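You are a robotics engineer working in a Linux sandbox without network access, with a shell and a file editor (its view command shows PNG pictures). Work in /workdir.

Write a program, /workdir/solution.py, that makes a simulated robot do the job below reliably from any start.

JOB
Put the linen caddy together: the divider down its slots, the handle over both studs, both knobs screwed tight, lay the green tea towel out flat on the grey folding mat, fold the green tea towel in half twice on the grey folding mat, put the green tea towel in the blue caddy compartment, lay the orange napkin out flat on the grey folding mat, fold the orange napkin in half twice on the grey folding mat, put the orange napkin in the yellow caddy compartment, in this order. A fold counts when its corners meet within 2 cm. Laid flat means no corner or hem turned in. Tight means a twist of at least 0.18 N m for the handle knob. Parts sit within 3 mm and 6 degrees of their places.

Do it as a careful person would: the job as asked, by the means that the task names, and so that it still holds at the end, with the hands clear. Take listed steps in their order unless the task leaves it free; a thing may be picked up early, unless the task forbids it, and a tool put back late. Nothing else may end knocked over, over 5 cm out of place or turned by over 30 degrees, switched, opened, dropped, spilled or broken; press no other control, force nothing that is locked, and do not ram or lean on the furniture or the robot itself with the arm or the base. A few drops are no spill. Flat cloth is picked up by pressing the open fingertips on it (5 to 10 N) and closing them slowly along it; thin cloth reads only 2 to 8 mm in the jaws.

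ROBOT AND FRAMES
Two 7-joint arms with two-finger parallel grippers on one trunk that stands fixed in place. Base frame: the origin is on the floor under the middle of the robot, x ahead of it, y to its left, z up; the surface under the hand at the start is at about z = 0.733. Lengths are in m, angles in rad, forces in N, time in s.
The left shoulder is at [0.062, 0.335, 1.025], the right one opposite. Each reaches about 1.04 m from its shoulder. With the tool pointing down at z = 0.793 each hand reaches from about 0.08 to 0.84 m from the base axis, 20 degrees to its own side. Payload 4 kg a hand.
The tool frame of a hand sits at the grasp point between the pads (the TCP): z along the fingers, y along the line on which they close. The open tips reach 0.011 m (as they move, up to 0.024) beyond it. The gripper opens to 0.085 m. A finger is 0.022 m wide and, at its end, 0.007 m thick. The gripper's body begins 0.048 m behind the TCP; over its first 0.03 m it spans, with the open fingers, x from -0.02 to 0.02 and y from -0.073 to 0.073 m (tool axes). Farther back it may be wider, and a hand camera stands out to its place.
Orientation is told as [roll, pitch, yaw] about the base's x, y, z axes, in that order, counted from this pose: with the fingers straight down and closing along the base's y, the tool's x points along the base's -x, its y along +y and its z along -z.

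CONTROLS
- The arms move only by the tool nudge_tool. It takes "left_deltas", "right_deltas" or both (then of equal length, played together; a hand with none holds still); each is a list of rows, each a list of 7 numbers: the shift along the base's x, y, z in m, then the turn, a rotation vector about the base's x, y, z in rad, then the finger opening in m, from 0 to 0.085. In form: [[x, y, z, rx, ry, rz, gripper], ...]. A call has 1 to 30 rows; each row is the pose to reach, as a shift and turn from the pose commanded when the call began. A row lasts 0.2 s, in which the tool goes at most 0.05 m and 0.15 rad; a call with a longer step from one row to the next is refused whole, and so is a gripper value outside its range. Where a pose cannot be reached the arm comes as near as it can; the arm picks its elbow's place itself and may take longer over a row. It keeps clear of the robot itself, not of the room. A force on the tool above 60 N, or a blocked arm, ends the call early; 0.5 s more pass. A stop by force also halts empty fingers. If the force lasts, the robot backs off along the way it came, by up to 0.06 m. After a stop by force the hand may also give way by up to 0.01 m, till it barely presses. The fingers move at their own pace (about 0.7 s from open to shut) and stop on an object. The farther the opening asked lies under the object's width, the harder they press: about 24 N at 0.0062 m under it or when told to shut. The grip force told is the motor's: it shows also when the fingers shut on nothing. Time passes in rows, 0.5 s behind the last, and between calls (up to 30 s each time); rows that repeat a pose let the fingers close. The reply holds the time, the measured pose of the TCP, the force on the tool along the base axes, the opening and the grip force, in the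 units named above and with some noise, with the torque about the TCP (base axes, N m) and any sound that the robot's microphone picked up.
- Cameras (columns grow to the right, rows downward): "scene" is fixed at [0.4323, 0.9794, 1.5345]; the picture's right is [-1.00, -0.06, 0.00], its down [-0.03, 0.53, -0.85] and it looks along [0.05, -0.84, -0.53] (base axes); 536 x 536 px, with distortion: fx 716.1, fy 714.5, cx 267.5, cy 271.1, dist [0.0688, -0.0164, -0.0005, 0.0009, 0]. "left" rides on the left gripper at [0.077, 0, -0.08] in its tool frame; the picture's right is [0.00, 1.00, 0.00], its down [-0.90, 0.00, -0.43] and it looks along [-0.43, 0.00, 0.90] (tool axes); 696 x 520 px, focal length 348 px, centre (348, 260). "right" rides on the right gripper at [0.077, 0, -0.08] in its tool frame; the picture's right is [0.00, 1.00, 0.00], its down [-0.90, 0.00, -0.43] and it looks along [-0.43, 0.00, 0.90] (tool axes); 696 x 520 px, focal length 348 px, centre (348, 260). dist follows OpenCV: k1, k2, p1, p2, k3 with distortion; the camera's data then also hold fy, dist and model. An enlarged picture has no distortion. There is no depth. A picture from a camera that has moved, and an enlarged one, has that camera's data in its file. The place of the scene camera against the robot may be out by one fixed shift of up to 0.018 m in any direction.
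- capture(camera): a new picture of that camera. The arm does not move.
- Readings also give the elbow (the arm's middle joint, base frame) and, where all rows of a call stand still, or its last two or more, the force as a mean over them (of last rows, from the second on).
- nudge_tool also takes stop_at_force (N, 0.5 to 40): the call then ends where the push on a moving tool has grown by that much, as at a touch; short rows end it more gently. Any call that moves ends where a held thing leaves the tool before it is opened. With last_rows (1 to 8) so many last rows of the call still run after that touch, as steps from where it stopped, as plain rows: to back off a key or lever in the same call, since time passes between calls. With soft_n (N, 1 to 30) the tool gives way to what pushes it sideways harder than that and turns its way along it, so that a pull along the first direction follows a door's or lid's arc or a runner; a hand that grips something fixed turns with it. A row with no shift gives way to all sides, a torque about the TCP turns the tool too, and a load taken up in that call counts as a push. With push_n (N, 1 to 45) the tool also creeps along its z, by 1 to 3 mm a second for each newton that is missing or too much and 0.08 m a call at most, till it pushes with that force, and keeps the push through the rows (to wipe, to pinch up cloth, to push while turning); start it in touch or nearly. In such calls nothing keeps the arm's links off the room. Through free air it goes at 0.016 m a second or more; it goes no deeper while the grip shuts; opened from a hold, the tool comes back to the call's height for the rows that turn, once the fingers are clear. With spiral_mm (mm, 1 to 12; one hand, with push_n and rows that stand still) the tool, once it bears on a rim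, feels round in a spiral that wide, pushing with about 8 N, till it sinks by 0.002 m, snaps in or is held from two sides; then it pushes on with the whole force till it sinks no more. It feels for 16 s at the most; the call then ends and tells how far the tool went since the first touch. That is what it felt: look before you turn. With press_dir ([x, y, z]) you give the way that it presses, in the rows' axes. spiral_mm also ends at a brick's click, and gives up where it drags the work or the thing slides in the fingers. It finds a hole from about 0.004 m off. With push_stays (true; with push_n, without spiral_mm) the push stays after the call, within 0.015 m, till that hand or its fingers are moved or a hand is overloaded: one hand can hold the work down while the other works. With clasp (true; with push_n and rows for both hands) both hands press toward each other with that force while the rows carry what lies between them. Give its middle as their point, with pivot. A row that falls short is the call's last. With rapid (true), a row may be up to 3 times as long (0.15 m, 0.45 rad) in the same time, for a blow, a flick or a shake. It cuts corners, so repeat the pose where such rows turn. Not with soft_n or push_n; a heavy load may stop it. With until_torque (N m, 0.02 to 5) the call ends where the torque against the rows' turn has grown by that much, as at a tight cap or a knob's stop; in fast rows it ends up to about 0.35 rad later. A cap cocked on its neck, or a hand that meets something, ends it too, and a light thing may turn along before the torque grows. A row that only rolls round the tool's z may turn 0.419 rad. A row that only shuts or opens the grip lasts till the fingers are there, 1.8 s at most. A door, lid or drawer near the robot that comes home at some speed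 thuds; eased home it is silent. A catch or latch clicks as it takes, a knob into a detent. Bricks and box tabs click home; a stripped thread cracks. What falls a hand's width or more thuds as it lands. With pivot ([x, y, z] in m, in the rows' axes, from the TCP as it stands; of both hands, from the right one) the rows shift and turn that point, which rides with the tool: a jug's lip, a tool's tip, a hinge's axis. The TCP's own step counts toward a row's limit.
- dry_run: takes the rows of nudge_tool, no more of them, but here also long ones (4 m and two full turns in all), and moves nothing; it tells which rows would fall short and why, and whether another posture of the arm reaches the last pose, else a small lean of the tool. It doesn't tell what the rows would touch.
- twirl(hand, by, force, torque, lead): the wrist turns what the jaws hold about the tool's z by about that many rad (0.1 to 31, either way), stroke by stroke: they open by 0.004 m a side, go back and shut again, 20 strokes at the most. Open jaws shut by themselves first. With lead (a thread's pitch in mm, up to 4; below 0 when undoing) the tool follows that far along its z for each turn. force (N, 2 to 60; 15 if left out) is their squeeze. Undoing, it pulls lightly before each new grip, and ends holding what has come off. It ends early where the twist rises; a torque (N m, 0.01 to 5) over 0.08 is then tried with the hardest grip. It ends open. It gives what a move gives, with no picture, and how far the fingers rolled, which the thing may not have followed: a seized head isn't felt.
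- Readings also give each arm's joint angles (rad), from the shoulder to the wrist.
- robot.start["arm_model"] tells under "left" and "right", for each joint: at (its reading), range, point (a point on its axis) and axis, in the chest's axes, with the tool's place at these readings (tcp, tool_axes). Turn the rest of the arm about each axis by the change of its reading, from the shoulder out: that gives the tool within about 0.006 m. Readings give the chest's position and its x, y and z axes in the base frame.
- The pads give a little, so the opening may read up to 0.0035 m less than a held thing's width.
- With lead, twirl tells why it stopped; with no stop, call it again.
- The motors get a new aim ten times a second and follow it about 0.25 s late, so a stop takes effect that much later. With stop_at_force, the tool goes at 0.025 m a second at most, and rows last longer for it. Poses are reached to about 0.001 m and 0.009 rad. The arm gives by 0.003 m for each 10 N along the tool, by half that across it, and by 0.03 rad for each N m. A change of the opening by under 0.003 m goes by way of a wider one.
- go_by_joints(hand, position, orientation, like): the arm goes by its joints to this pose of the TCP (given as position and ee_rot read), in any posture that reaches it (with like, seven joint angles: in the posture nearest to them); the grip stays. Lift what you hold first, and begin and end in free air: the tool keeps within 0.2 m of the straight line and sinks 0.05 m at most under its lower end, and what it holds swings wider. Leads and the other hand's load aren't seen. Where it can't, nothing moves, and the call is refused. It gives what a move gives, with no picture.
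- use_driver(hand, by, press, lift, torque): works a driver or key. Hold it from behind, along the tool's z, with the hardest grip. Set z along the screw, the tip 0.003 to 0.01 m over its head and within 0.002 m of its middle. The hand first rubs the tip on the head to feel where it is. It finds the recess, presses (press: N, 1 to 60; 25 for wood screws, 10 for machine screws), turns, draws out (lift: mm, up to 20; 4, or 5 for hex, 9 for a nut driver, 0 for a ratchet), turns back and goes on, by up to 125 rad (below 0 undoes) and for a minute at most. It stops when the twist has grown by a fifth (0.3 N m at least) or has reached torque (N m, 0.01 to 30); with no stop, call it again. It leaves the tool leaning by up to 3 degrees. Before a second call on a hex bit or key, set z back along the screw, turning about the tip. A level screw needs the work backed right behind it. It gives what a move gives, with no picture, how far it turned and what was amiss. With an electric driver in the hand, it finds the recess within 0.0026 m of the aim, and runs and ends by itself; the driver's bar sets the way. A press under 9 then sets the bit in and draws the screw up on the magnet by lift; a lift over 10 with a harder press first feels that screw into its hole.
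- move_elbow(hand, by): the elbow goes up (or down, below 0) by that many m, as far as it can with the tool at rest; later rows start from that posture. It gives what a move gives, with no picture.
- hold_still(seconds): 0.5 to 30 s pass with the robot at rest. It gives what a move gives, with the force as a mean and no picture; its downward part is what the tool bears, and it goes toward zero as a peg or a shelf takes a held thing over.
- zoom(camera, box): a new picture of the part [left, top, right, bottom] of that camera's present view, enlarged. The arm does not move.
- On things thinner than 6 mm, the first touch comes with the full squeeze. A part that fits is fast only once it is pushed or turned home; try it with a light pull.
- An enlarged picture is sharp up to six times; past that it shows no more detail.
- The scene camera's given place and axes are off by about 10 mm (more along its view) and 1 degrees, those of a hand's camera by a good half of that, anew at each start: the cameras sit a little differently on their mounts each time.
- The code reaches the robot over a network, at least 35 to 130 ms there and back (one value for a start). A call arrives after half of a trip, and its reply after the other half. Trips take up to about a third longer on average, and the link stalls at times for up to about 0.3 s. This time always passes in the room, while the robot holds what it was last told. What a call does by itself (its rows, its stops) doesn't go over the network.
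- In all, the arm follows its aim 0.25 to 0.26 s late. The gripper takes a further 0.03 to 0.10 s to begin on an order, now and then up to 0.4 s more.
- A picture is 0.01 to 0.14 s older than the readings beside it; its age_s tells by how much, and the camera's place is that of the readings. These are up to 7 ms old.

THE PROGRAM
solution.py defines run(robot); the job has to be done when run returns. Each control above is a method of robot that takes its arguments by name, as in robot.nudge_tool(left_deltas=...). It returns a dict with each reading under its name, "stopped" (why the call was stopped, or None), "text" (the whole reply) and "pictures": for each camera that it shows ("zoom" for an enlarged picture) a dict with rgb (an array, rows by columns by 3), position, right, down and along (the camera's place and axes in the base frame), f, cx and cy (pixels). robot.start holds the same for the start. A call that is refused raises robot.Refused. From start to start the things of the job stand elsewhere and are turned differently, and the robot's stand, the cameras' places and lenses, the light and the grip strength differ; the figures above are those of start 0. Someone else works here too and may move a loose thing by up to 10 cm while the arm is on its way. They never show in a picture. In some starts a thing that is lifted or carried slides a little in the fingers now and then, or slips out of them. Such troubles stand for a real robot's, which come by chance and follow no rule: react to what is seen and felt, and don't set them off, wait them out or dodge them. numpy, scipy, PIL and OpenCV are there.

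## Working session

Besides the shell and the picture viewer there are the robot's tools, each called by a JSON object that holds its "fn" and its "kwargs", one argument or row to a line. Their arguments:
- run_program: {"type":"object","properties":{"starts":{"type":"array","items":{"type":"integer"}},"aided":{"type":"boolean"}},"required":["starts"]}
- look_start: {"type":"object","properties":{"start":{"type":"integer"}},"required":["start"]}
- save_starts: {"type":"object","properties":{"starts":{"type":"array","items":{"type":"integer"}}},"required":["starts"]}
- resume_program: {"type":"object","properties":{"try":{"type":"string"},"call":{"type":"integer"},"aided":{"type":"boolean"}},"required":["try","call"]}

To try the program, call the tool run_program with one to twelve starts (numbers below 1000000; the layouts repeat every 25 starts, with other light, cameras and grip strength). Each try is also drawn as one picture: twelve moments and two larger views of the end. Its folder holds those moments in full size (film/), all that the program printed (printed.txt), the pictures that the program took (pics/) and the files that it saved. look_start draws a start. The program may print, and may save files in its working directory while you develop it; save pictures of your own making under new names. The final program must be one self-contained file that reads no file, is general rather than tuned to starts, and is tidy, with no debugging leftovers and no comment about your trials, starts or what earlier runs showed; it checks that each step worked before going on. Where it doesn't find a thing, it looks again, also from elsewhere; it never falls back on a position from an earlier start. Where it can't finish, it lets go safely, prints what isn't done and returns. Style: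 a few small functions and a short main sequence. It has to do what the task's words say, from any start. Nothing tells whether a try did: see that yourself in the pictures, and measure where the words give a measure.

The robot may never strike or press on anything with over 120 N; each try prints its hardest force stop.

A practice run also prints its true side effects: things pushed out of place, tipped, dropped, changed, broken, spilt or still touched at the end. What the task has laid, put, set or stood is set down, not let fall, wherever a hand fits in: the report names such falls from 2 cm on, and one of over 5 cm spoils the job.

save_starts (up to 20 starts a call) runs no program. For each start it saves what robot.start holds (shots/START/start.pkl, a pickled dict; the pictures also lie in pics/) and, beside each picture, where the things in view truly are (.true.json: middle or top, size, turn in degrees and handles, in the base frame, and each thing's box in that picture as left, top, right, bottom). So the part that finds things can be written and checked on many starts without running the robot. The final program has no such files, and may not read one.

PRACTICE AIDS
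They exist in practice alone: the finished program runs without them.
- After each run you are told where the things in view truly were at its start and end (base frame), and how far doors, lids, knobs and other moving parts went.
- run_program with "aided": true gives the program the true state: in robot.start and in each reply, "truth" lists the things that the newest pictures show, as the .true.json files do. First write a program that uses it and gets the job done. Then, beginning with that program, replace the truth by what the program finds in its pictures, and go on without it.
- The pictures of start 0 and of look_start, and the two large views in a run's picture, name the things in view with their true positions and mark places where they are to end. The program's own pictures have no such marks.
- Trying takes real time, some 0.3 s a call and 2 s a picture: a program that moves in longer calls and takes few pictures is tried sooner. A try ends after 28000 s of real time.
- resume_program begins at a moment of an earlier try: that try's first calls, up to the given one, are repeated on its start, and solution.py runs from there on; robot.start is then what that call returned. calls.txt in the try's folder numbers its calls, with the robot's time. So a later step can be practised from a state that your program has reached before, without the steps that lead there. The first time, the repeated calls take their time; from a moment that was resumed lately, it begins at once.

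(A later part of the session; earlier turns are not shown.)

```bash
cd /workdir; wc -l src/*.py dev/*.py; cat src/a_rig.py src/b_see.py
```

```text
   243 src/a_rig.py
   123 src/b_see.py
   239 src/c_caddy.py
   481 src/d_cloth.py
   181 src/e_fold.py
    69 src/z_main.py
    41 dev/aided_asm.py
    15 dev/an_fold.py
   121 dev/base.py
    69 dev/cl.py
   166 dev/e_fold_109.py
     8 dev/ed.py
   140 dev/fold1.py
   124 dev/hooks.py
    17 dev/ik.py
    23 dev/m_a.py
    33 dev/m_asm.py
     8 dev/m_d.py
    45 dev/m_e.py
    18 dev/m_f.py
    36 dev/m_fold1.py
    62 dev/m_full.py
    39 dev/m_g.py
    34 dev/m_h.py
    17 dev/m_i.py
    48 dev/m_m.py
    19 dev/m_p.py
     7 dev/m_r.py
    25 dev/m_s.py
    10 dev/m_t.py
    19 dev/mont.py
    16 dev/off.py
   172 dev/old_d_cloth.py
   318 dev/old_d_cloth2.py
    63 dev/old_e_fold.py
    60 dev/old_e_fold2.py
    75 dev/pipe1.py
     8 dev/recs.py
    13 dev/t_acc.py
    30 dev/t_cal.py
    19 dev/t_close.py
    31 dev/t_col.py
    10 dev/t_flat.py
    15 dev/t_geo.py
     9 dev/t_in.py
    26 dev/t_mk.py
    13 dev/t_off.py
     9 dev/t_sc.py
    13 dev/t_seg.py
     7 dev/t_seq.py
    11 dev/t_spread.py
    14 dev/t_stow.py
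    19 dev/t_tip.py
    16 dev/t_wall.py
    35 dev/util.py
  3482 total
"""Puts the linen caddy together, then lays out, folds and stows the tea towel and the napkin."""
from collections import namedtuple
from itertools import permutations, product

import cv2
import numpy as np
from scipy.ndimage import binary_fill_holes, gaussian_filter1d, maximum_filter1d
from scipy.optimize import least_squares
from scipy.spatial.transform import Rotation

LEFT, RIGHT = HANDS = "left", "right"
OTHER = {LEFT: RIGHT, RIGHT: LEFT}
SIDE = {LEFT: 1, RIGHT: -1}
SHOULDER = {h: np.array([0.06, 0.33 * SIDE[h], 1.025]) for h in HANDS}
CAMERA_OUT = {LEFT: 1.5 * np.pi, RIGHT: 0.5 * np.pi}  # the yaws that turn each camera away from the other hand
WRIST_NEAREST, WRIST_FARTHEST, WRIST_TO_TCP = 0.27, 0.722, 0.31
FINGERS_DOWN = np.diag([-1.0, 1.0, -1.0])
CAMERA_PLACE, CAMERA_AXES = np.array([0.077, 0, -0.08]), np.array([[0, 1, 0], [-0.9, 0, -0.43], [-0.43, 0, 0.9]])
# Balls (x, y, z, radius in the tool frame) that cover the hand with its cameras.
HULL = np.array([[0.08, 0, -0.085, 0.025], [0.07, 0.03, -0.15, 0.028], [0.07, -0.03, -0.15, 0.028],
                 [-0.05, 0.015, -0.13, 0.032], [-0.05, -0.015, -0.13, 0.032], [0, 0.045, -0.06, 0.025],
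                 [0, -0.045, -0.06, 0.025], [0, 0, -0.12, 0.048], [0, 0, -0.22, 0.05], [0, 0, -0.31, 0.06],
                 [0, 0.02, 0.005, 0.014], [0, -0.02, 0.005, 0.014]])
OPEN, TIP = 0.085, 0.023
AHEAD, ASIDE, UP = np.eye(3)
MAT_Z, TRAVEL_Z = 0.733, 0.94


class Failed(Exception):
    """A step that did not work."""


def unit(v):
    return np.asarray(v, float) / (np.linalg.norm(v) + 1e-12)


def heading(v):
    return np.arctan2(v[1], v[0])


def wrapped(angle, period=2 * np.pi):
    return (angle + period / 2) % period - period / 2


def toward(angle):
    return np.array([np.cos(angle), np.sin(angle), 0.0])


def at(point, z=0.0):
    return np.array([point[0], point[1], z])


def apart(a, b):
    """The level distance between points."""
    return np.linalg.norm(np.asarray(a)[..., :2] - np.asarray(b)[..., :2], axis=-1)


def between(points, low, high):
    return np.all((points > low)[..., :2] & (points < high)[..., :2], axis=-1)


def retry(times, step, *args):
    for left in reversed(range(times)):
        try:
            return step(*args)
        except Failed as trouble:
            if not left:
                raise
            print(f"Trying again: {trouble}.")


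# ---------------------------------------------------------------- moving

def pose(point, yaw, lean=(0, 0)):
    """x, y, z, the yaw, and the angles by which the fingers point off the vertical toward x and y."""
    return np.array([*point[:3], yaw, lean[0], lean[1]], float)


def shifted(p, by):
    return np.r_[p[:3] + by, p[3:]]


def level(p, z):
    return shifted(p, UP * (z - p[2]))


def axes_of(p):
    return (Rotation.from_rotvec([p[5], -p[4], 0]) * Rotation.from_rotvec([0, 0, p[3]])).as_matrix() @ FINGERS_DOWN


def hull_of(p):
    return p[:3] + HULL[:, :3] @ axes_of(p).T


def gap(p, q):
    """The room between two hands at these poses."""
    return (np.linalg.norm(hull_of(p)[:, None] - hull_of(q), axis=2) - HULL[:, 3:] - HULL[:, 3]).min()


def reaches(hand, p):
    return WRIST_NEAREST < np.linalg.norm(p[:3] - WRIST_TO_TCP * axes_of(p)[:, 2] - SHOULDER[hand]) < WRIST_FARTHEST


def reaching(hand, point, yaw, lean=(0, 0), way=None, offset=(0, 0, 0)):
    """The pose that has the point at this offset in the tool frame and leans no more than the arm's reach asks."""
    way = unit((point[:3] - SHOULDER[hand])[:2] if way is None else way[:2])
    for more in [*sorted(np.arange(-1.2, 1.2, 0.02), key=abs), 0]:
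        p = pose(point, yaw, np.asarray(lean)[:2] + more * way)
        p = shifted(p, -axes_of(p) @ offset)
        if reaches(hand, p):
            break
    return p


def wrist_yaw(hand, point, yaw, prefer=np.pi, period=np.pi):
    """Of the yaws a period apart, the one that the wrist allows there and that is nearest the preferred one."""
    low = heading(point[:2] - SHOULDER[hand][:2]) + 0.3
    options = np.arange(low + (yaw - low) % period, low + 2 * np.pi - 0.6, period)
    return options[np.argmin(np.abs(options - prefer))] if len(options) else low


def bent_back(hand, yaw):
    """A pose in free air with the fingers pointing outward, the only way that the wrist bends back and straightens."""
    outward = toward(-0.75 * SIDE[hand])
    return pose(at(SHOULDER[hand] + 0.6 * outward, 0.96), yaw, outward)


class Rig:
    """The robot with its newest readings and its cameras' corrections, moved by absolute poses."""

    def __init__(self, robot):
        self.robot, self.last = robot, robot.start
        self.grip = dict.fromkeys(HANDS, OPEN)
        self.shut = dict.fromkeys(HANDS, 0.0)
        self.mount = dict.fromkeys(HANDS, np.zeros(6))
        self.gains = dict.fromkeys(HANDS, np.ones(3))

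    def call(self, name, **args):
        try:
            self.last = getattr(self.robot, name)(**args)
        except self.robot.Refused as refusal:
            raise Failed(f"the robot refused a move ({refusal})") from refusal
        return self.last

    def read(self, hand, what):
        return np.array(self.last[f"{hand}_{what}"])

    def pose(self, hand):
        point = self.read(hand, "position")
        turn = Rotation.from_euler("xyz", self.read(hand, "ee_rot"))
        fingers = turn.apply(-UP)
        lean = unit(fingers[:2]) * np.arccos(np.clip(-fingers[2], -1, 1))
        yaw = (Rotation.from_rotvec([-lean[1], lean[0], 0]) * turn).as_rotvec()[2]
        about = heading(point - SHOULDER[hand]) + np.pi - SIDE[hand] * sum(self.read(hand, "joint angles")[4::2])
        return pose(point, yaw + 2 * np.pi * np.round((about - yaw) / (2 * np.pi)), lean)

    def move(self, paths, grip=None, speed=0.22, **options):
        """Takes each hand through its poses, the hands in step. True if nothing stopped it."""
        paths = {h: np.vstack([self.pose(h), p]) for h, p in paths.items()}
        steps = np.array([np.diff(p, axis=0) for p in paths.values()])
        turns = np.abs(steps[..., 3]) + np.linalg.norm(steps[..., 4:], axis=-1)
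        rows = np.maximum(np.linalg.norm(steps[..., :3], axis=-1) / (0.2 * speed), turns / 0.14).max(axis=0)
        knots = np.r_[0, np.cumsum(rows + 1e-6)]
        times = np.linspace(0, knots[-1], int(np.ceil(knots[-1])) + 1)
        paths = {h: np.column_stack([np.interp(times, knots, c) for c in p.T]) for h, p in paths.items()}
        if grip is not None:
            self.grip.update(dict.fromkeys(paths, grip))
        for first in range(0, len(times) - 1, 30):
            deltas = {f"{h}_deltas": [self.row(p[first], q, self.grip[h]) for q in p[first + 1:first + 31]]
                      for h, p in paths.items()}
            if self.call("nudge_tool", **deltas, **options)["stopped"]:
                return False
        return True

    @staticmethod
    def row(start, end, opening):
        turn = Rotation.from_matrix(axes_of(end) @ axes_of(start).T).as_rotvec()
        return [float(v) for v in (*(end - start)[:3], *turn, opening)]

    def go(self, paths, grip=None, speed=0.22):
        if not self.move(paths, grip, speed):
            raise Failed(f"a move was cut short ({self.last['stopped']})")

    def travel(self, targets, grip=None, clear=TRAVEL_Z):
        """Up to a clear height, across, and down."""
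        def over(hand, p):
            return reaching(hand, at(p, max(p[2], clear)), p[3], p[4:])
        self.go({h: [over(h, self.pose(h)), over(h, p), p] for h, p in targets.items()}, grip)

    def settle(self, hand, target):
        for _ in range(3):
            error = self.pose(hand) - target
            if np.linalg.norm(error[:2]) < 0.0006 and np.abs(error[2:] * [8, 1, 1, 1]).max() < 0.008:
                return
            self.go({hand: target})

    def lower(self, hand, z, force, speed=0.025):
        """Straight down till the hand bears on something; the height at which it ends."""
        self.move({hand: level(self.pose(hand), z)}, speed=speed, stop_at_force=force)
        return self.pose(hand)[2]

    def fingers(self, hands, opening):
        self.grip.update(dict.fromkeys(hands, opening))
        self.call("nudge_tool", **{f"{h}_deltas": [[0.0] * 6 + [float(opening)]] for h in hands})

    def width(self, hand):
        return self.read(hand, "opening") - self.shut[hand]

    def swing(self, hand, p):
        """Goes by the joints, in free air, and ends in the plain posture: the elbow up and the wrist unwound."""
        way = heading(p[:3] - WRIST_TO_TCP * axes_of(p)[:, 2] - SHOULDER[hand])
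        like = [-SIDE[hand] * way, 0.6, 0, 1.7, 0, 0.5, SIDE[hand] * (way + np.pi - p[3])]
        self.call("go_by_joints", hand=hand, position=p[:3].tolist(), like=[float(q) for q in like],
                  orientation=Rotation.from_matrix(axes_of(p) @ FINGERS_DOWN).as_euler("xyz").tolist())

    def twisted(self, hand):
        return abs(self.read(hand, "joint angles")[2]) > 1.0

    def park(self, hand):
        rest = pose([0.36, 0.46, 1.12] if hand == LEFT else [0.4, -0.56, 1.05], np.clip(self.pose(hand)[3], 1.2, 5.2))
        if self.read(hand, "joint angles")[5] < 0:
            self.travel({hand: bent_back(hand, rest[3])})
        elif np.linalg.norm(self.pose(hand)[:3] - rest[:3]) > 0.02:
            self.travel({hand: rest})
        if apart(self.pose(hand), rest) > 0.02 or self.twisted(hand):
            self.swing(hand, rest)

    def view(self, hand):
        return View(self.robot.capture(camera=hand)["pictures"][hand], self.mount[hand], self.gains[hand])

    def enlarge(self, hand, view, point, half):
        """The part of the present view that lies within so much of a point, enlarged."""
        radius = view.f * half / ((point - view.eye) @ view.axes[2])
        middle = np.clip(view.pixels(point), radius, np.array(view.rgb.shape[1::-1]) - radius)
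        picture = self.robot.zoom(camera=hand, box=[int(v) for v in (*middle - radius, *middle + radius)])["pictures"]["zoom"]
        return View(picture, self.mount[hand], self.gains[hand])

    def look(self, hand, point, height, yaw, slant=0.23):
        """A picture from this height over the point; with no slant, from straight above it."""
        yaw = wrist_yaw(hand, point, yaw, period=2 * np.pi)
        offset = CAMERA_PLACE + self.mount[hand][:3] @ CAMERA_AXES + [-slant * height, 0, height]
        self.travel({hand: reaching(hand, point, yaw, offset=offset)}, OPEN)
        return self.view(hand)


# ---------------------------------------------------------------- seeing

# Hue from and to (a full circle is 180), and the least saturation.
COLOURS = {"red": (-8, 7, 95), "orange": (7, 15, 140), "yellow": (19, 29, 130), "green": (36, 58, 70),
           "mint": (59, 85, 38), "blue": (97, 115, 65)}


def disc(radius):
    return cv2.getStructuringElement(cv2.MORPH_ELLIPSE, (2 * radius + 1,) * 2)


def shrunk(mask, radius):
    return cv2.erode(mask.astype(np.uint8), disc(radius)) > 0


def opened(mask, radius):
    return cv2.morphologyEx(mask.astype(np.uint8), cv2.MORPH_OPEN, disc(radius)) > 0


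def closed(mask, radius):
    return cv2.morphologyEx(mask.astype(np.uint8), cv2.MORPH_CLOSE, disc(radius)) > 0


def coloured(rgb, colour):
    low, high, saturation = COLOURS[colour]
    hsv = cv2.cvtColor(rgb, cv2.COLOR_RGB2HSV)
    return ((hsv[..., 0] / 2 - low) % 180 <= high - low) & (hsv[..., 1] * 255 > saturation) & (hsv[..., 2] > 18)


class View:
    """A hand camera's picture, with its colour cast and its place on the mount put right."""

    def __init__(self, picture, mount, gains):
        self.picture = picture
        self.rgb = cv2.GaussianBlur((picture["rgb"] * gains).astype(np.float32), (0, 0), 0.8)
        self.f, self.centre = picture["f"], np.array([picture["cx"], picture["cy"]]) - 0.5
        self.remount(mount)

    def remount(self, mount):
        axes = np.array([self.picture[k] for k in ("right", "down", "along")])
        self.eye = self.picture["position"] + mount[:3] @ axes
        self.axes = Rotation.from_rotvec(mount[3:]).as_matrix() @ axes
        return self

    def pixels(self, points):
        local = (points - self.eye) @ self.axes.T
        return self.centre + self.f * local[..., :2] / np.maximum(local[..., 2:], 1e-3)

    def rays(self, pixels):
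        return np.insert((pixels - self.centre) / self.f, 2, 1, axis=-1) @ self.axes

    def unhidden(self):
        """Where the picture is not taken up by the hand's own fingers."""
        dark = self.rgb.max(axis=2) < 0.45 * np.median(self.rgb.max(axis=2)[:300])
        dark[:300] = False
        labels = cv2.connectedComponents(closed(dark, 4).astype(np.uint8))[1]
        fingers = np.isin(labels, labels[-1][dark[-1]])
        return cv2.dilate(fingers.astype(np.uint8), disc(5)) == 0


class Plan:
    """A view redrawn from above for the level of its middle: rows run along x, columns along y."""

    def __init__(self, view, middle, half, step=0.001):
        self.step, self.corner = step, middle - [half, half, 0]
        self.grid = self.points(np.moveaxis(np.indices((int(2 * half / step) + 1,) * 2), 0, -1))
        pixels = view.pixels(self.grid).astype(np.float32)
        self.rgb = cv2.remap(view.rgb, pixels, None, cv2.INTER_LINEAR)
        self.seen = cv2.remap(view.unhidden().astype(np.float32), pixels, None, cv2.INTER_LINEAR) > 0.99

    def points(self, cells):
        return self.corner + np.insert(np.asarray(cells) * self.step, 2, 0, axis=-1)

    def cells(self, points):
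        cells = np.rint((points - self.corner)[..., :2] / self.step).astype(int)
        return tuple(np.moveaxis(np.clip(cells, 0, len(self.seen) - 1), -1, 0))

    def outlines(self, mask):
        """The outlines of a mask's patches, the largest first."""
        found = cv2.findContours(mask.astype(np.uint8), cv2.RETR_EXTERNAL, cv2.CHAIN_APPROX_NONE)[0]
        return [self.points(c[:, 0, ::-1]) for c in sorted(found, key=cv2.contourArea, reverse=True) if len(c) > 20]


class Box:
    """The smallest rectangle round level points: its middle, length, width and the way along its length."""

    def __init__(self, points):
        (x, y), size, degrees = cv2.minAreaRect(np.float32(points[:, :2] * 1000))
        self.middle = np.array([x / 1000, y / 1000, points[0, 2]])
        self.width, self.length = np.sort(size) / 1000
        self.along = toward(np.radians(degrees + 90 * (size[1] > size[0])))


def spot(view, near, radius, within, by_colour=False):
    """The middle of the round spot near a point that stands out most from an even surround, or None."""
    step = radius / 10
    plan = Plan(view, near, within + 2 * radius, step)
    shade = np.log(plan.rgb + 15)
    shade -= 0.9 * by_colour * shade.mean(axis=2, keepdims=True)
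    reach = np.hypot(*np.indices((41, 41)) - 20)
    core, ring = (np.float32(k / k.sum()) for k in (reach <= 10, (reach > 14) & (reach <= 19)))
    inside, around = cv2.filter2D(shade, -1, core), cv2.filter2D(shade, -1, ring)
    uneven = np.sqrt(np.abs(cv2.filter2D(shade ** 2, -1, ring) - around ** 2).sum(axis=2))
    score = (np.linalg.norm(inside - around, axis=2) - 2 * uneven)[20:-20, 20:-20]
    row, column = np.unravel_index(score.argmax(), score.shape)
    window = np.s_[row:row + 41, column:column + 41]
    if score.max() < 0.05 or not plan.seen[window].all():
        return None
    contrast = (shade[window] - around[row + 20, column + 20]) @ (inside - around)[row + 20, column + 20]
    outlines = plan.outlines((contrast > 0.55 * np.median(contrast[core > 0])) & (reach < 16))
    return Box(outlines[0]).middle + [row * step, column * step, 0] if outlines else None


def fit_mount(views, sightings, marks):
    """The shift and turn of a camera on its mount that make its sightings (view, mark, pixel) of marks agree."""
    def misses(guess):
        places = np.c_[guess[6:].reshape(-1, 2), marks[:, 2]]
        seen = [views[v].remount(guess[:6]).pixels(places[m]) - pixel for v, m, pixel in sightings]
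        return np.r_[np.ravel(seen), guess[:3] / 0.02, guess[3:6] / 0.04]
    fit = least_squares(misses, np.r_[np.zeros(6), marks[:, :2].ravel()], loss="soft_l1", f_scale=0.5, x_scale=0.001)
    return fit.x[:6], np.percentile(np.abs(fit.fun), 80)
```

```bash
cd /workdir; cat src/c_caddy.py src/z_main.py
```

```text
# ---------------------------------------------------------------- finding the things on the table

Mat, MAT_SIZE = namedtuple("Mat", "low middle high grey"), np.array([0.56, 0.45, 0])
FLOOR_Z, STUD_Z, STUD_SPAN, SLOT_FROM_END = 0.736, 0.868, 0.234, 0.254
LEAST_TURN = 25  # rad that a knob must have run down its stud before a stiff twist means that it is tight
# Colour, length, width, top when lying on the mat, and the TCP's height to take it, once it has entered and when seated.
Part = namedtuple("Part", "name colour length width top take_z enter_z seat_z")
DIVIDER = Part("divider", "red", 0.212, 0.015, 0.789, 0.782, 0.893, 0.785)
HANDLE = Part("handle", "mint", 0.264, 0.026, 0.749, 0.758, 0.9, 0.875)
KNOB = Part("knob", None, 0.03, 0.03, 0.748, 0.760, 0.903, 0.8985)
PROBES = sorted(((along, across) for along in range(-3, 4) for across in (-1, 0, 1)), key=lambda p: np.hypot(*p))
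OVERVIEWS = (([0.56, -0.3, MAT_Z], 0.45), ([0.52, -0.28, MAT_Z], np.pi), ([0.55, -0.25, MAT_Z], 1.5 * np.pi),
             ([0.55, -0.5, MAT_Z], 0.5 * np.pi))


def search(rig, name, find):
    """What find makes of the first overview in which it finds anything."""
    for point, yaw in OVERVIEWS:
        found = find(rig.look(RIGHT, np.array(point), 0.55, yaw))
        if found is not None:
            return found
    raise Failed(f"the {name} is nowhere to be seen")


def table_plan(view, z):
    return Plan(view, np.array([0.55, -0.3, z]), 0.55, 0.002)


def mat_in(view):
    """The mat: the largest even grey patch. Its colour comes with it."""
    plan = table_plan(view, MAT_Z)
    shade = np.log(plan.rgb + 1)
    dull = plan.seen & (np.ptp(shade, axis=2) < 0.2)
    dull[:, :200] = dull[:, 400:] = dull[:200] = dull[350:] = False
    grey = np.median(plan.rgb[dull], axis=0)
    shade = cv2.blur(shade - np.log(grey + 1), (3, 3))
    for outline in plan.outlines(opened((np.ptp(shade, axis=2) < 0.07) & (np.abs(shade[..., 1] + 0.1) < 0.35), 6))[:1]:
        low, high = np.percentile(outline, [3, 97], axis=0)
        middle = at([low[0] + MAT_SIZE[0] / 2, (low[1] + high[1]) / 2], MAT_Z)  # the far edge may lie in shadow
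        edge_seen = plan.seen[plan.cells(middle - 0.29 * AHEAD + np.outer(np.arange(-0.2, 0.21, 0.02), ASIDE))].mean()
        if between(high - low - MAT_SIZE, [-0.11, -0.02, 0], [0.03, 0.02, 0]) and edge_seen > 0.5:
            return Mat(middle - MAT_SIZE / 2, middle, middle + MAT_SIZE / 2, grey)
    return None


def floor_in(view, colour):
    plan = table_plan(view, FLOOR_Z)
    boxes = [Box(o) for o in plan.outlines(opened(coloured(plan.rgb, colour), 2))[:1]]
    return boxes[0] if boxes and boxes[0].width > 0.1 else None


def slot_in(view):
    """The middle of the strip between the caddy's two floors and the way along it."""
    blue, yellow = floor_in(view, "blue"), floor_in(view, "yellow")
    if blue is None or yellow is None:
        return None
    ways = [toward(heading(blue.along) + quarter * np.pi / 2) for quarter in range(4)]
    quarter = np.argmax(np.dot(ways, yellow.middle - blue.middle))
    end = blue.middle - ways[quarter] * (blue.width if quarter % 2 else blue.length) / 2
    return end + ways[quarter] * SLOT_FROM_END, np.cross(UP, ways[quarter])


def find_stud(rig, near):
    near = at(near, STUD_Z)
    for height in (0.16, 0.15, 0.19):
        found = spot(rig.look(RIGHT, near, height, 0.5 * np.pi, 0), near, 0.0032, 0.02, by_colour=True)
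        if found is not None and apart(found, near) < 0.005:
            return found
        near = near if found is None else found
    raise Failed("a stud is not to be seen")


def stud_places(rig):
    middle = search(rig, "caddy", slot_in)[0]
    slot = slot_in(rig.look(RIGHT, middle, 0.38, 0.5 * np.pi, 0.17))
    if slot is None:
        raise Failed("the caddy is not where it was seen")
    return [slot[0] + slot[1] * STUD_SPAN * end for end in (-0.5, 0.5)]


def part_in(plan, part, mat, near):
    """The box of the loose part nearest to a point, or None."""
    if part.colour:
        mask = closed(coloured(plan.rgb, part.colour), 2)
    else:
        value = plan.rgb.max(axis=2)
        mask = plan.seen & (value < 0.55 * cv2.medianBlur(np.uint8(value.clip(0, 255)), int(0.04 / plan.step) * 2 + 1))
        mask = binary_fill_holes(closed(mask, round(0.004 / plan.step)))
    boxes = [Box(o) for o in plan.outlines(opened(mask, round(0.003 / plan.step)))]
    boxes = [b for b in boxes if -0.008 < b.length - part.length < 0.012 + 0.15 * part.length
             and b.width > 0.8 * part.width and np.all(b.middle[:2] > mat.low[:2] - [0.01, 0.0])
             and np.all(b.middle[:2] < mat.high[:2] + [0.01, 0.1])]
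    return min(boxes, key=lambda b: apart(b.middle, near), default=None)


def holes_in(view, box):
    return [spot(view, box.middle + box.along * STUD_SPAN * end, 0.0045, 0.015) for end in (-0.5, 0.5)]


def find_part(rig, mat, part):
    return search(rig, part.name, lambda view: part_in(table_plan(view, part.top), part, mat, mat.middle))


def calibrate(rig, mat, hand):
    """Finds how the hand's camera sits on its mount from the handle's holes, seen from all round."""
    box = find_part(rig, mat, HANDLE)
    marks = np.array([box.middle + box.along * STUD_SPAN * end for end in (-0.5, 0.5)])
    rig.park(OTHER[hand])
    aim = min(marks, key=lambda m: apart(m, SHOULDER[hand] + 0.3 * AHEAD)) * 0.4 + box.middle * 0.6
    views, sightings = [], []
    for turn, height in ((0.5, 0.38), (1.7, 0.27), (2.9, 0.4), (4.1, 0.27), (5.3, 0.35)):
        views.append(rig.look(hand, aim, height, heading(aim - SHOULDER[hand]) + turn))
        sightings += [(len(views) - 1, m, views[-1].pixels(p)) for m, p in enumerate(holes_in(views[-1], box))
                      if p is not None]
    rig.park(LEFT)
    mount, miss = fit_mount(views, sightings, marks) if len(sightings) > 5 else (None, np.inf)
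    if miss > 0.6:
        raise Failed("the handle's holes were not seen well from all round")
    plans = [Plan(view, mat.middle, 0.2, 0.005) for view in views]
    grey = np.median(np.vstack([plan.rgb[plan.seen] for plan in plans]), axis=0)
    rig.mount[hand], rig.gains[hand] = mount, rig.gains[hand] * 125 / grey


# ---------------------------------------------------------------- putting the caddy together

def knob_yaw(rig, box, post, plan):
    """The yaw that keeps the hand and its camera off the caddy's post and the fingers off dark things."""
    def room(yaw):
        x, y = -toward(yaw), toward(yaw + np.pi / 2)
        corners = box.middle + np.array([0.095 * x, -0.065 * x, 0.06 * y, -0.06 * y, 0.08 * x + 0.04 * y, 0.08 * x - 0.04 * y])
        under = plan.rgb[plan.cells(box.middle + np.outer([-0.035, 0.035], y))].min() / np.median(plan.rgb)
        return min(apart(corners, post).min(), 0.06) + 0.1 * min(under, 0.6) - 0.001 * abs(yaw - np.pi / 2)
    return max(heading(box.middle - SHOULDER[RIGHT]) + np.arange(0.4, 5.9, 0.1), key=room)


def take_part(rig, mat, part, post):
    """Picks the part up after a last look from close by. Gives the pose of the grip."""
    box = find_part(rig, mat, part)
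    for _ in range(4):
        yaw = 0.5 * np.pi if part is KNOB else wrist_yaw(RIGHT, box.middle, heading(box.along), 1.5 * np.pi)
        view = rig.look(RIGHT, box.middle, 0.27, yaw, 0 if part is KNOB else 0.38)
        plan = Plan(view, box.middle, 0.25)
        aim, box = box, part_in(plan, part, mat, box.middle) or find_part(rig, mat, part)
        if apart(aim.middle, box.middle) < 0.015 and apart(rig.pose(RIGHT), box.middle) < 0.15:
            break
    if part is KNOB:
        yaw = knob_yaw(rig, box, post, plan)
    else:
        holes = holes_in(view, box) if part is HANDLE else [None]
        if all(h is not None for h in holes):
            box.middle, box.along = np.mean(holes, axis=0), unit(holes[1] - holes[0])
        yaw = wrist_yaw(RIGHT, box.middle, heading(box.along), yaw)
    grip = reaching(RIGHT, at(box.middle, part.take_z), yaw)
    rig.travel({RIGHT: shifted(grip, 0.045 * UP)}, part.width + 0.024)
    rig.settle(RIGHT, shifted(grip, 0.045 * UP))
    if rig.lower(RIGHT, part.take_z, 8) > part.take_z + 0.004:
        raise Failed(f"the fingers met something on the way to the {part.name}")
    rig.settle(RIGHT, grip)
    rig.fingers([RIGHT], 0)
    if abs(rig.width(RIGHT) - part.width + 0.001) > 0.003:
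        rig.fingers([RIGHT], OPEN)
        raise Failed(f"the {part.name} is not in the fingers")
    return rig.pose(RIGHT)


def feel_down(rig, start, z, force):
    """Lowers the held part to a height, trying a little to each side where it catches. True if it gets there."""
    for probe in PROBES:
        above = shifted(level(start, rig.pose(RIGHT)[2]), axes_of(start) @ np.r_[probe, -3] * [0.0013, 0.001, 0.0013])
        if any(probe):
            rig.go({RIGHT: [level(rig.pose(RIGHT), above[2]), above]}, speed=0.02)
            rig.settle(RIGHT, above)
        if rig.lower(RIGHT, z - 0.003, force, 0.008) < z:
            return True
    return False


def spiral_down(rig, start, z, force):
    """As feel_down, for a part that is held firmly enough to be pressed on."""
    for width in (3, 4):
        if rig.lower(RIGHT, z - 0.003, 2 * force) > z:
            rig.call("nudge_tool", right_deltas=[[0.0] * 7] * 2, push_n=8, spiral_mm=width)
        if rig.pose(RIGHT)[2] < z:
            return True
        rig.go({RIGHT: [level(rig.pose(RIGHT), start[2]), start]})
    return False


def seat_part(rig, part, grip, place, yaw):
    """Lowers the held part into its place, or else lays it back."""
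    pitch = grip[4:] @ toward(grip[3])[:2]
    over = pose(at(place, 0.914), yaw, pitch * toward(yaw))
    rig.travel({RIGHT: shifted(over, 0.015 * UP)}, clear=0.96)
    rig.settle(RIGHT, over)
    seated = ((spiral_down if part is KNOB else feel_down)(rig, over, part.enter_z, 1.5)
              and feel_down(rig, rig.pose(RIGHT), part.seat_z + 0.0025, 4.5)
              and abs(rig.lower(RIGHT, part.seat_z - 0.008, 6, 0.008) - part.seat_z) < 0.003)
    if not seated:
        rig.travel({RIGHT: shifted(grip, 0.03 * UP)}, clear=0.96)
        rig.lower(RIGHT, grip[2] - 0.005, 4)
    rig.fingers([RIGHT], part.width + 0.02)
    if not seated:
        raise Failed(f"the {part.name} did not go into its place")


def fit_bar(rig, mat, part):
    far, near = (find_stud(rig, place) for place in stud_places(rig))
    grip = take_part(rig, mat, part, near)
    middle = (far + near) / 2
    seat_part(rig, part, grip, middle, wrist_yaw(RIGHT, middle, heading(near - far), grip[3]))


def fit_knob(rig, mat, end):
    places = stud_places(rig)
    stud = find_stud(rig, places[end])
    seat_part(rig, KNOB, take_part(rig, mat, KNOB, places[1]), stud, 2.6)


def tighten(rig):
    """Screws the knob between the fingers down till it is tight. One that binds on the way is backed off."""
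    turned = 0
    for _ in range(10):
        reply = rig.call("twirl", hand=RIGHT, by=31, lead=1.0, torque=0.25)
        turned += abs(reply["fingers rolled"])
        if reply["stopped"] and turned < LEAST_TURN:
            turned -= abs(rig.call("twirl", hand=RIGHT, by=-min(turned + 0.1, 6), lead=-1.0)["fingers rolled"])
        elif "torque asked" in (reply["stopped"] or ""):
            return
    raise Failed("a knob does not get tight")


def assemble(rig, mat):
    for part in (DIVIDER, HANDLE):
        retry(5, fit_bar, rig, mat, part)
    for end in (0, 1):
        retry(5, fit_knob, rig, mat, end)
        tighten(rig)


# ---------------------------------------------------------------- the job

def get_ready(rig):
    """Finds the mat, and calibrates the hands' cameras and fingers."""
    for hand in HANDS:
        rig.park(hand)
    mat = search(rig, "folding mat", mat_in)
    rig.gains[RIGHT] = 125 / mat.grey
    for hand in (RIGHT, LEFT):
        retry(3, calibrate, rig, mat, hand)
    for _ in range(2):
        rig.fingers(HANDS, 0)
    rig.shut = {hand: rig.read(hand, "opening") for hand in HANDS}
    return search(rig, "folding mat", mat_in)


def sized(shape, deep, wide):
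    if shape is None or not measures(shape, deep, wide, 0.025):
        raise Failed("the cloth is not neatly folded")
    return shape


def put_away(rig, mat, cloth):
    """Lays the cloth out, folds it twice and stows it. If that does not come out well, it is opened up again."""
    length, width = cloth.length / 2, cloth.width / 2
    shape = lay_flat(rig, mat, cloth)
    shape = sized(turn_sideways(rig, mat, cloth, fold_hanging(rig, mat, cloth, shape)), cloth.width, length)
    shape = find_cloth(rig, mat, cloth, fold_over(rig, mat, cloth, shape))
    shape = find_cloth(rig, mat, cloth, turn_back(rig, mat, cloth, shape))
    if not neat(rig, mat, cloth, shape):
        draw_out(rig, mat, cloth, shape.quad()[0].tip + 0.055 * shape.quad()[0].inward)
        raise Failed(f"the corners of the {cloth.name} do not meet")
    floor = find_floor(rig, cloth)
    stow(rig, mat, shape, floor)
    shape = packet_in(rig, cloth, floor)
    if shape is None:
        raise Failed(f"the {cloth.name} is not in its compartment")
    if not measures(shape, length, width, 0.03):
        retry(3, take_out, rig, mat, cloth, floor)
        raise Failed(f"the {cloth.name} did not stay neatly folded")


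def stand_clear(rig):
    """Sets down whatever is still held, and takes the hands away."""
    for hand in HANDS:
        if holds(rig, hand):
            rig.lower(hand, MAT_Z + TIP + 0.005, 3)
    let_go(rig, HANDS)
    for hand in HANDS:
        rig.park(hand)


def run(robot):
    rig, undone = Rig(robot), ["the caddy", f"the {TOWEL.name}", f"the {NAPKIN.name}"]
    try:
        mat = get_ready(rig)
        assemble(rig, mat)
        for cloth in (TOWEL, NAPKIN):
            undone.pop(0)
            retry(4, put_away, rig, mat, cloth)
        print("The caddy is put together, with the tea towel and the napkin folded in it.")
    except Failed as trouble:
        print(f"Not done: {', '.join(undone)}; {trouble}.")
    try:
        retry(3, stand_clear, rig)
    except Failed as trouble:
        print(f"The hands may not be clear: {trouble}.")
```

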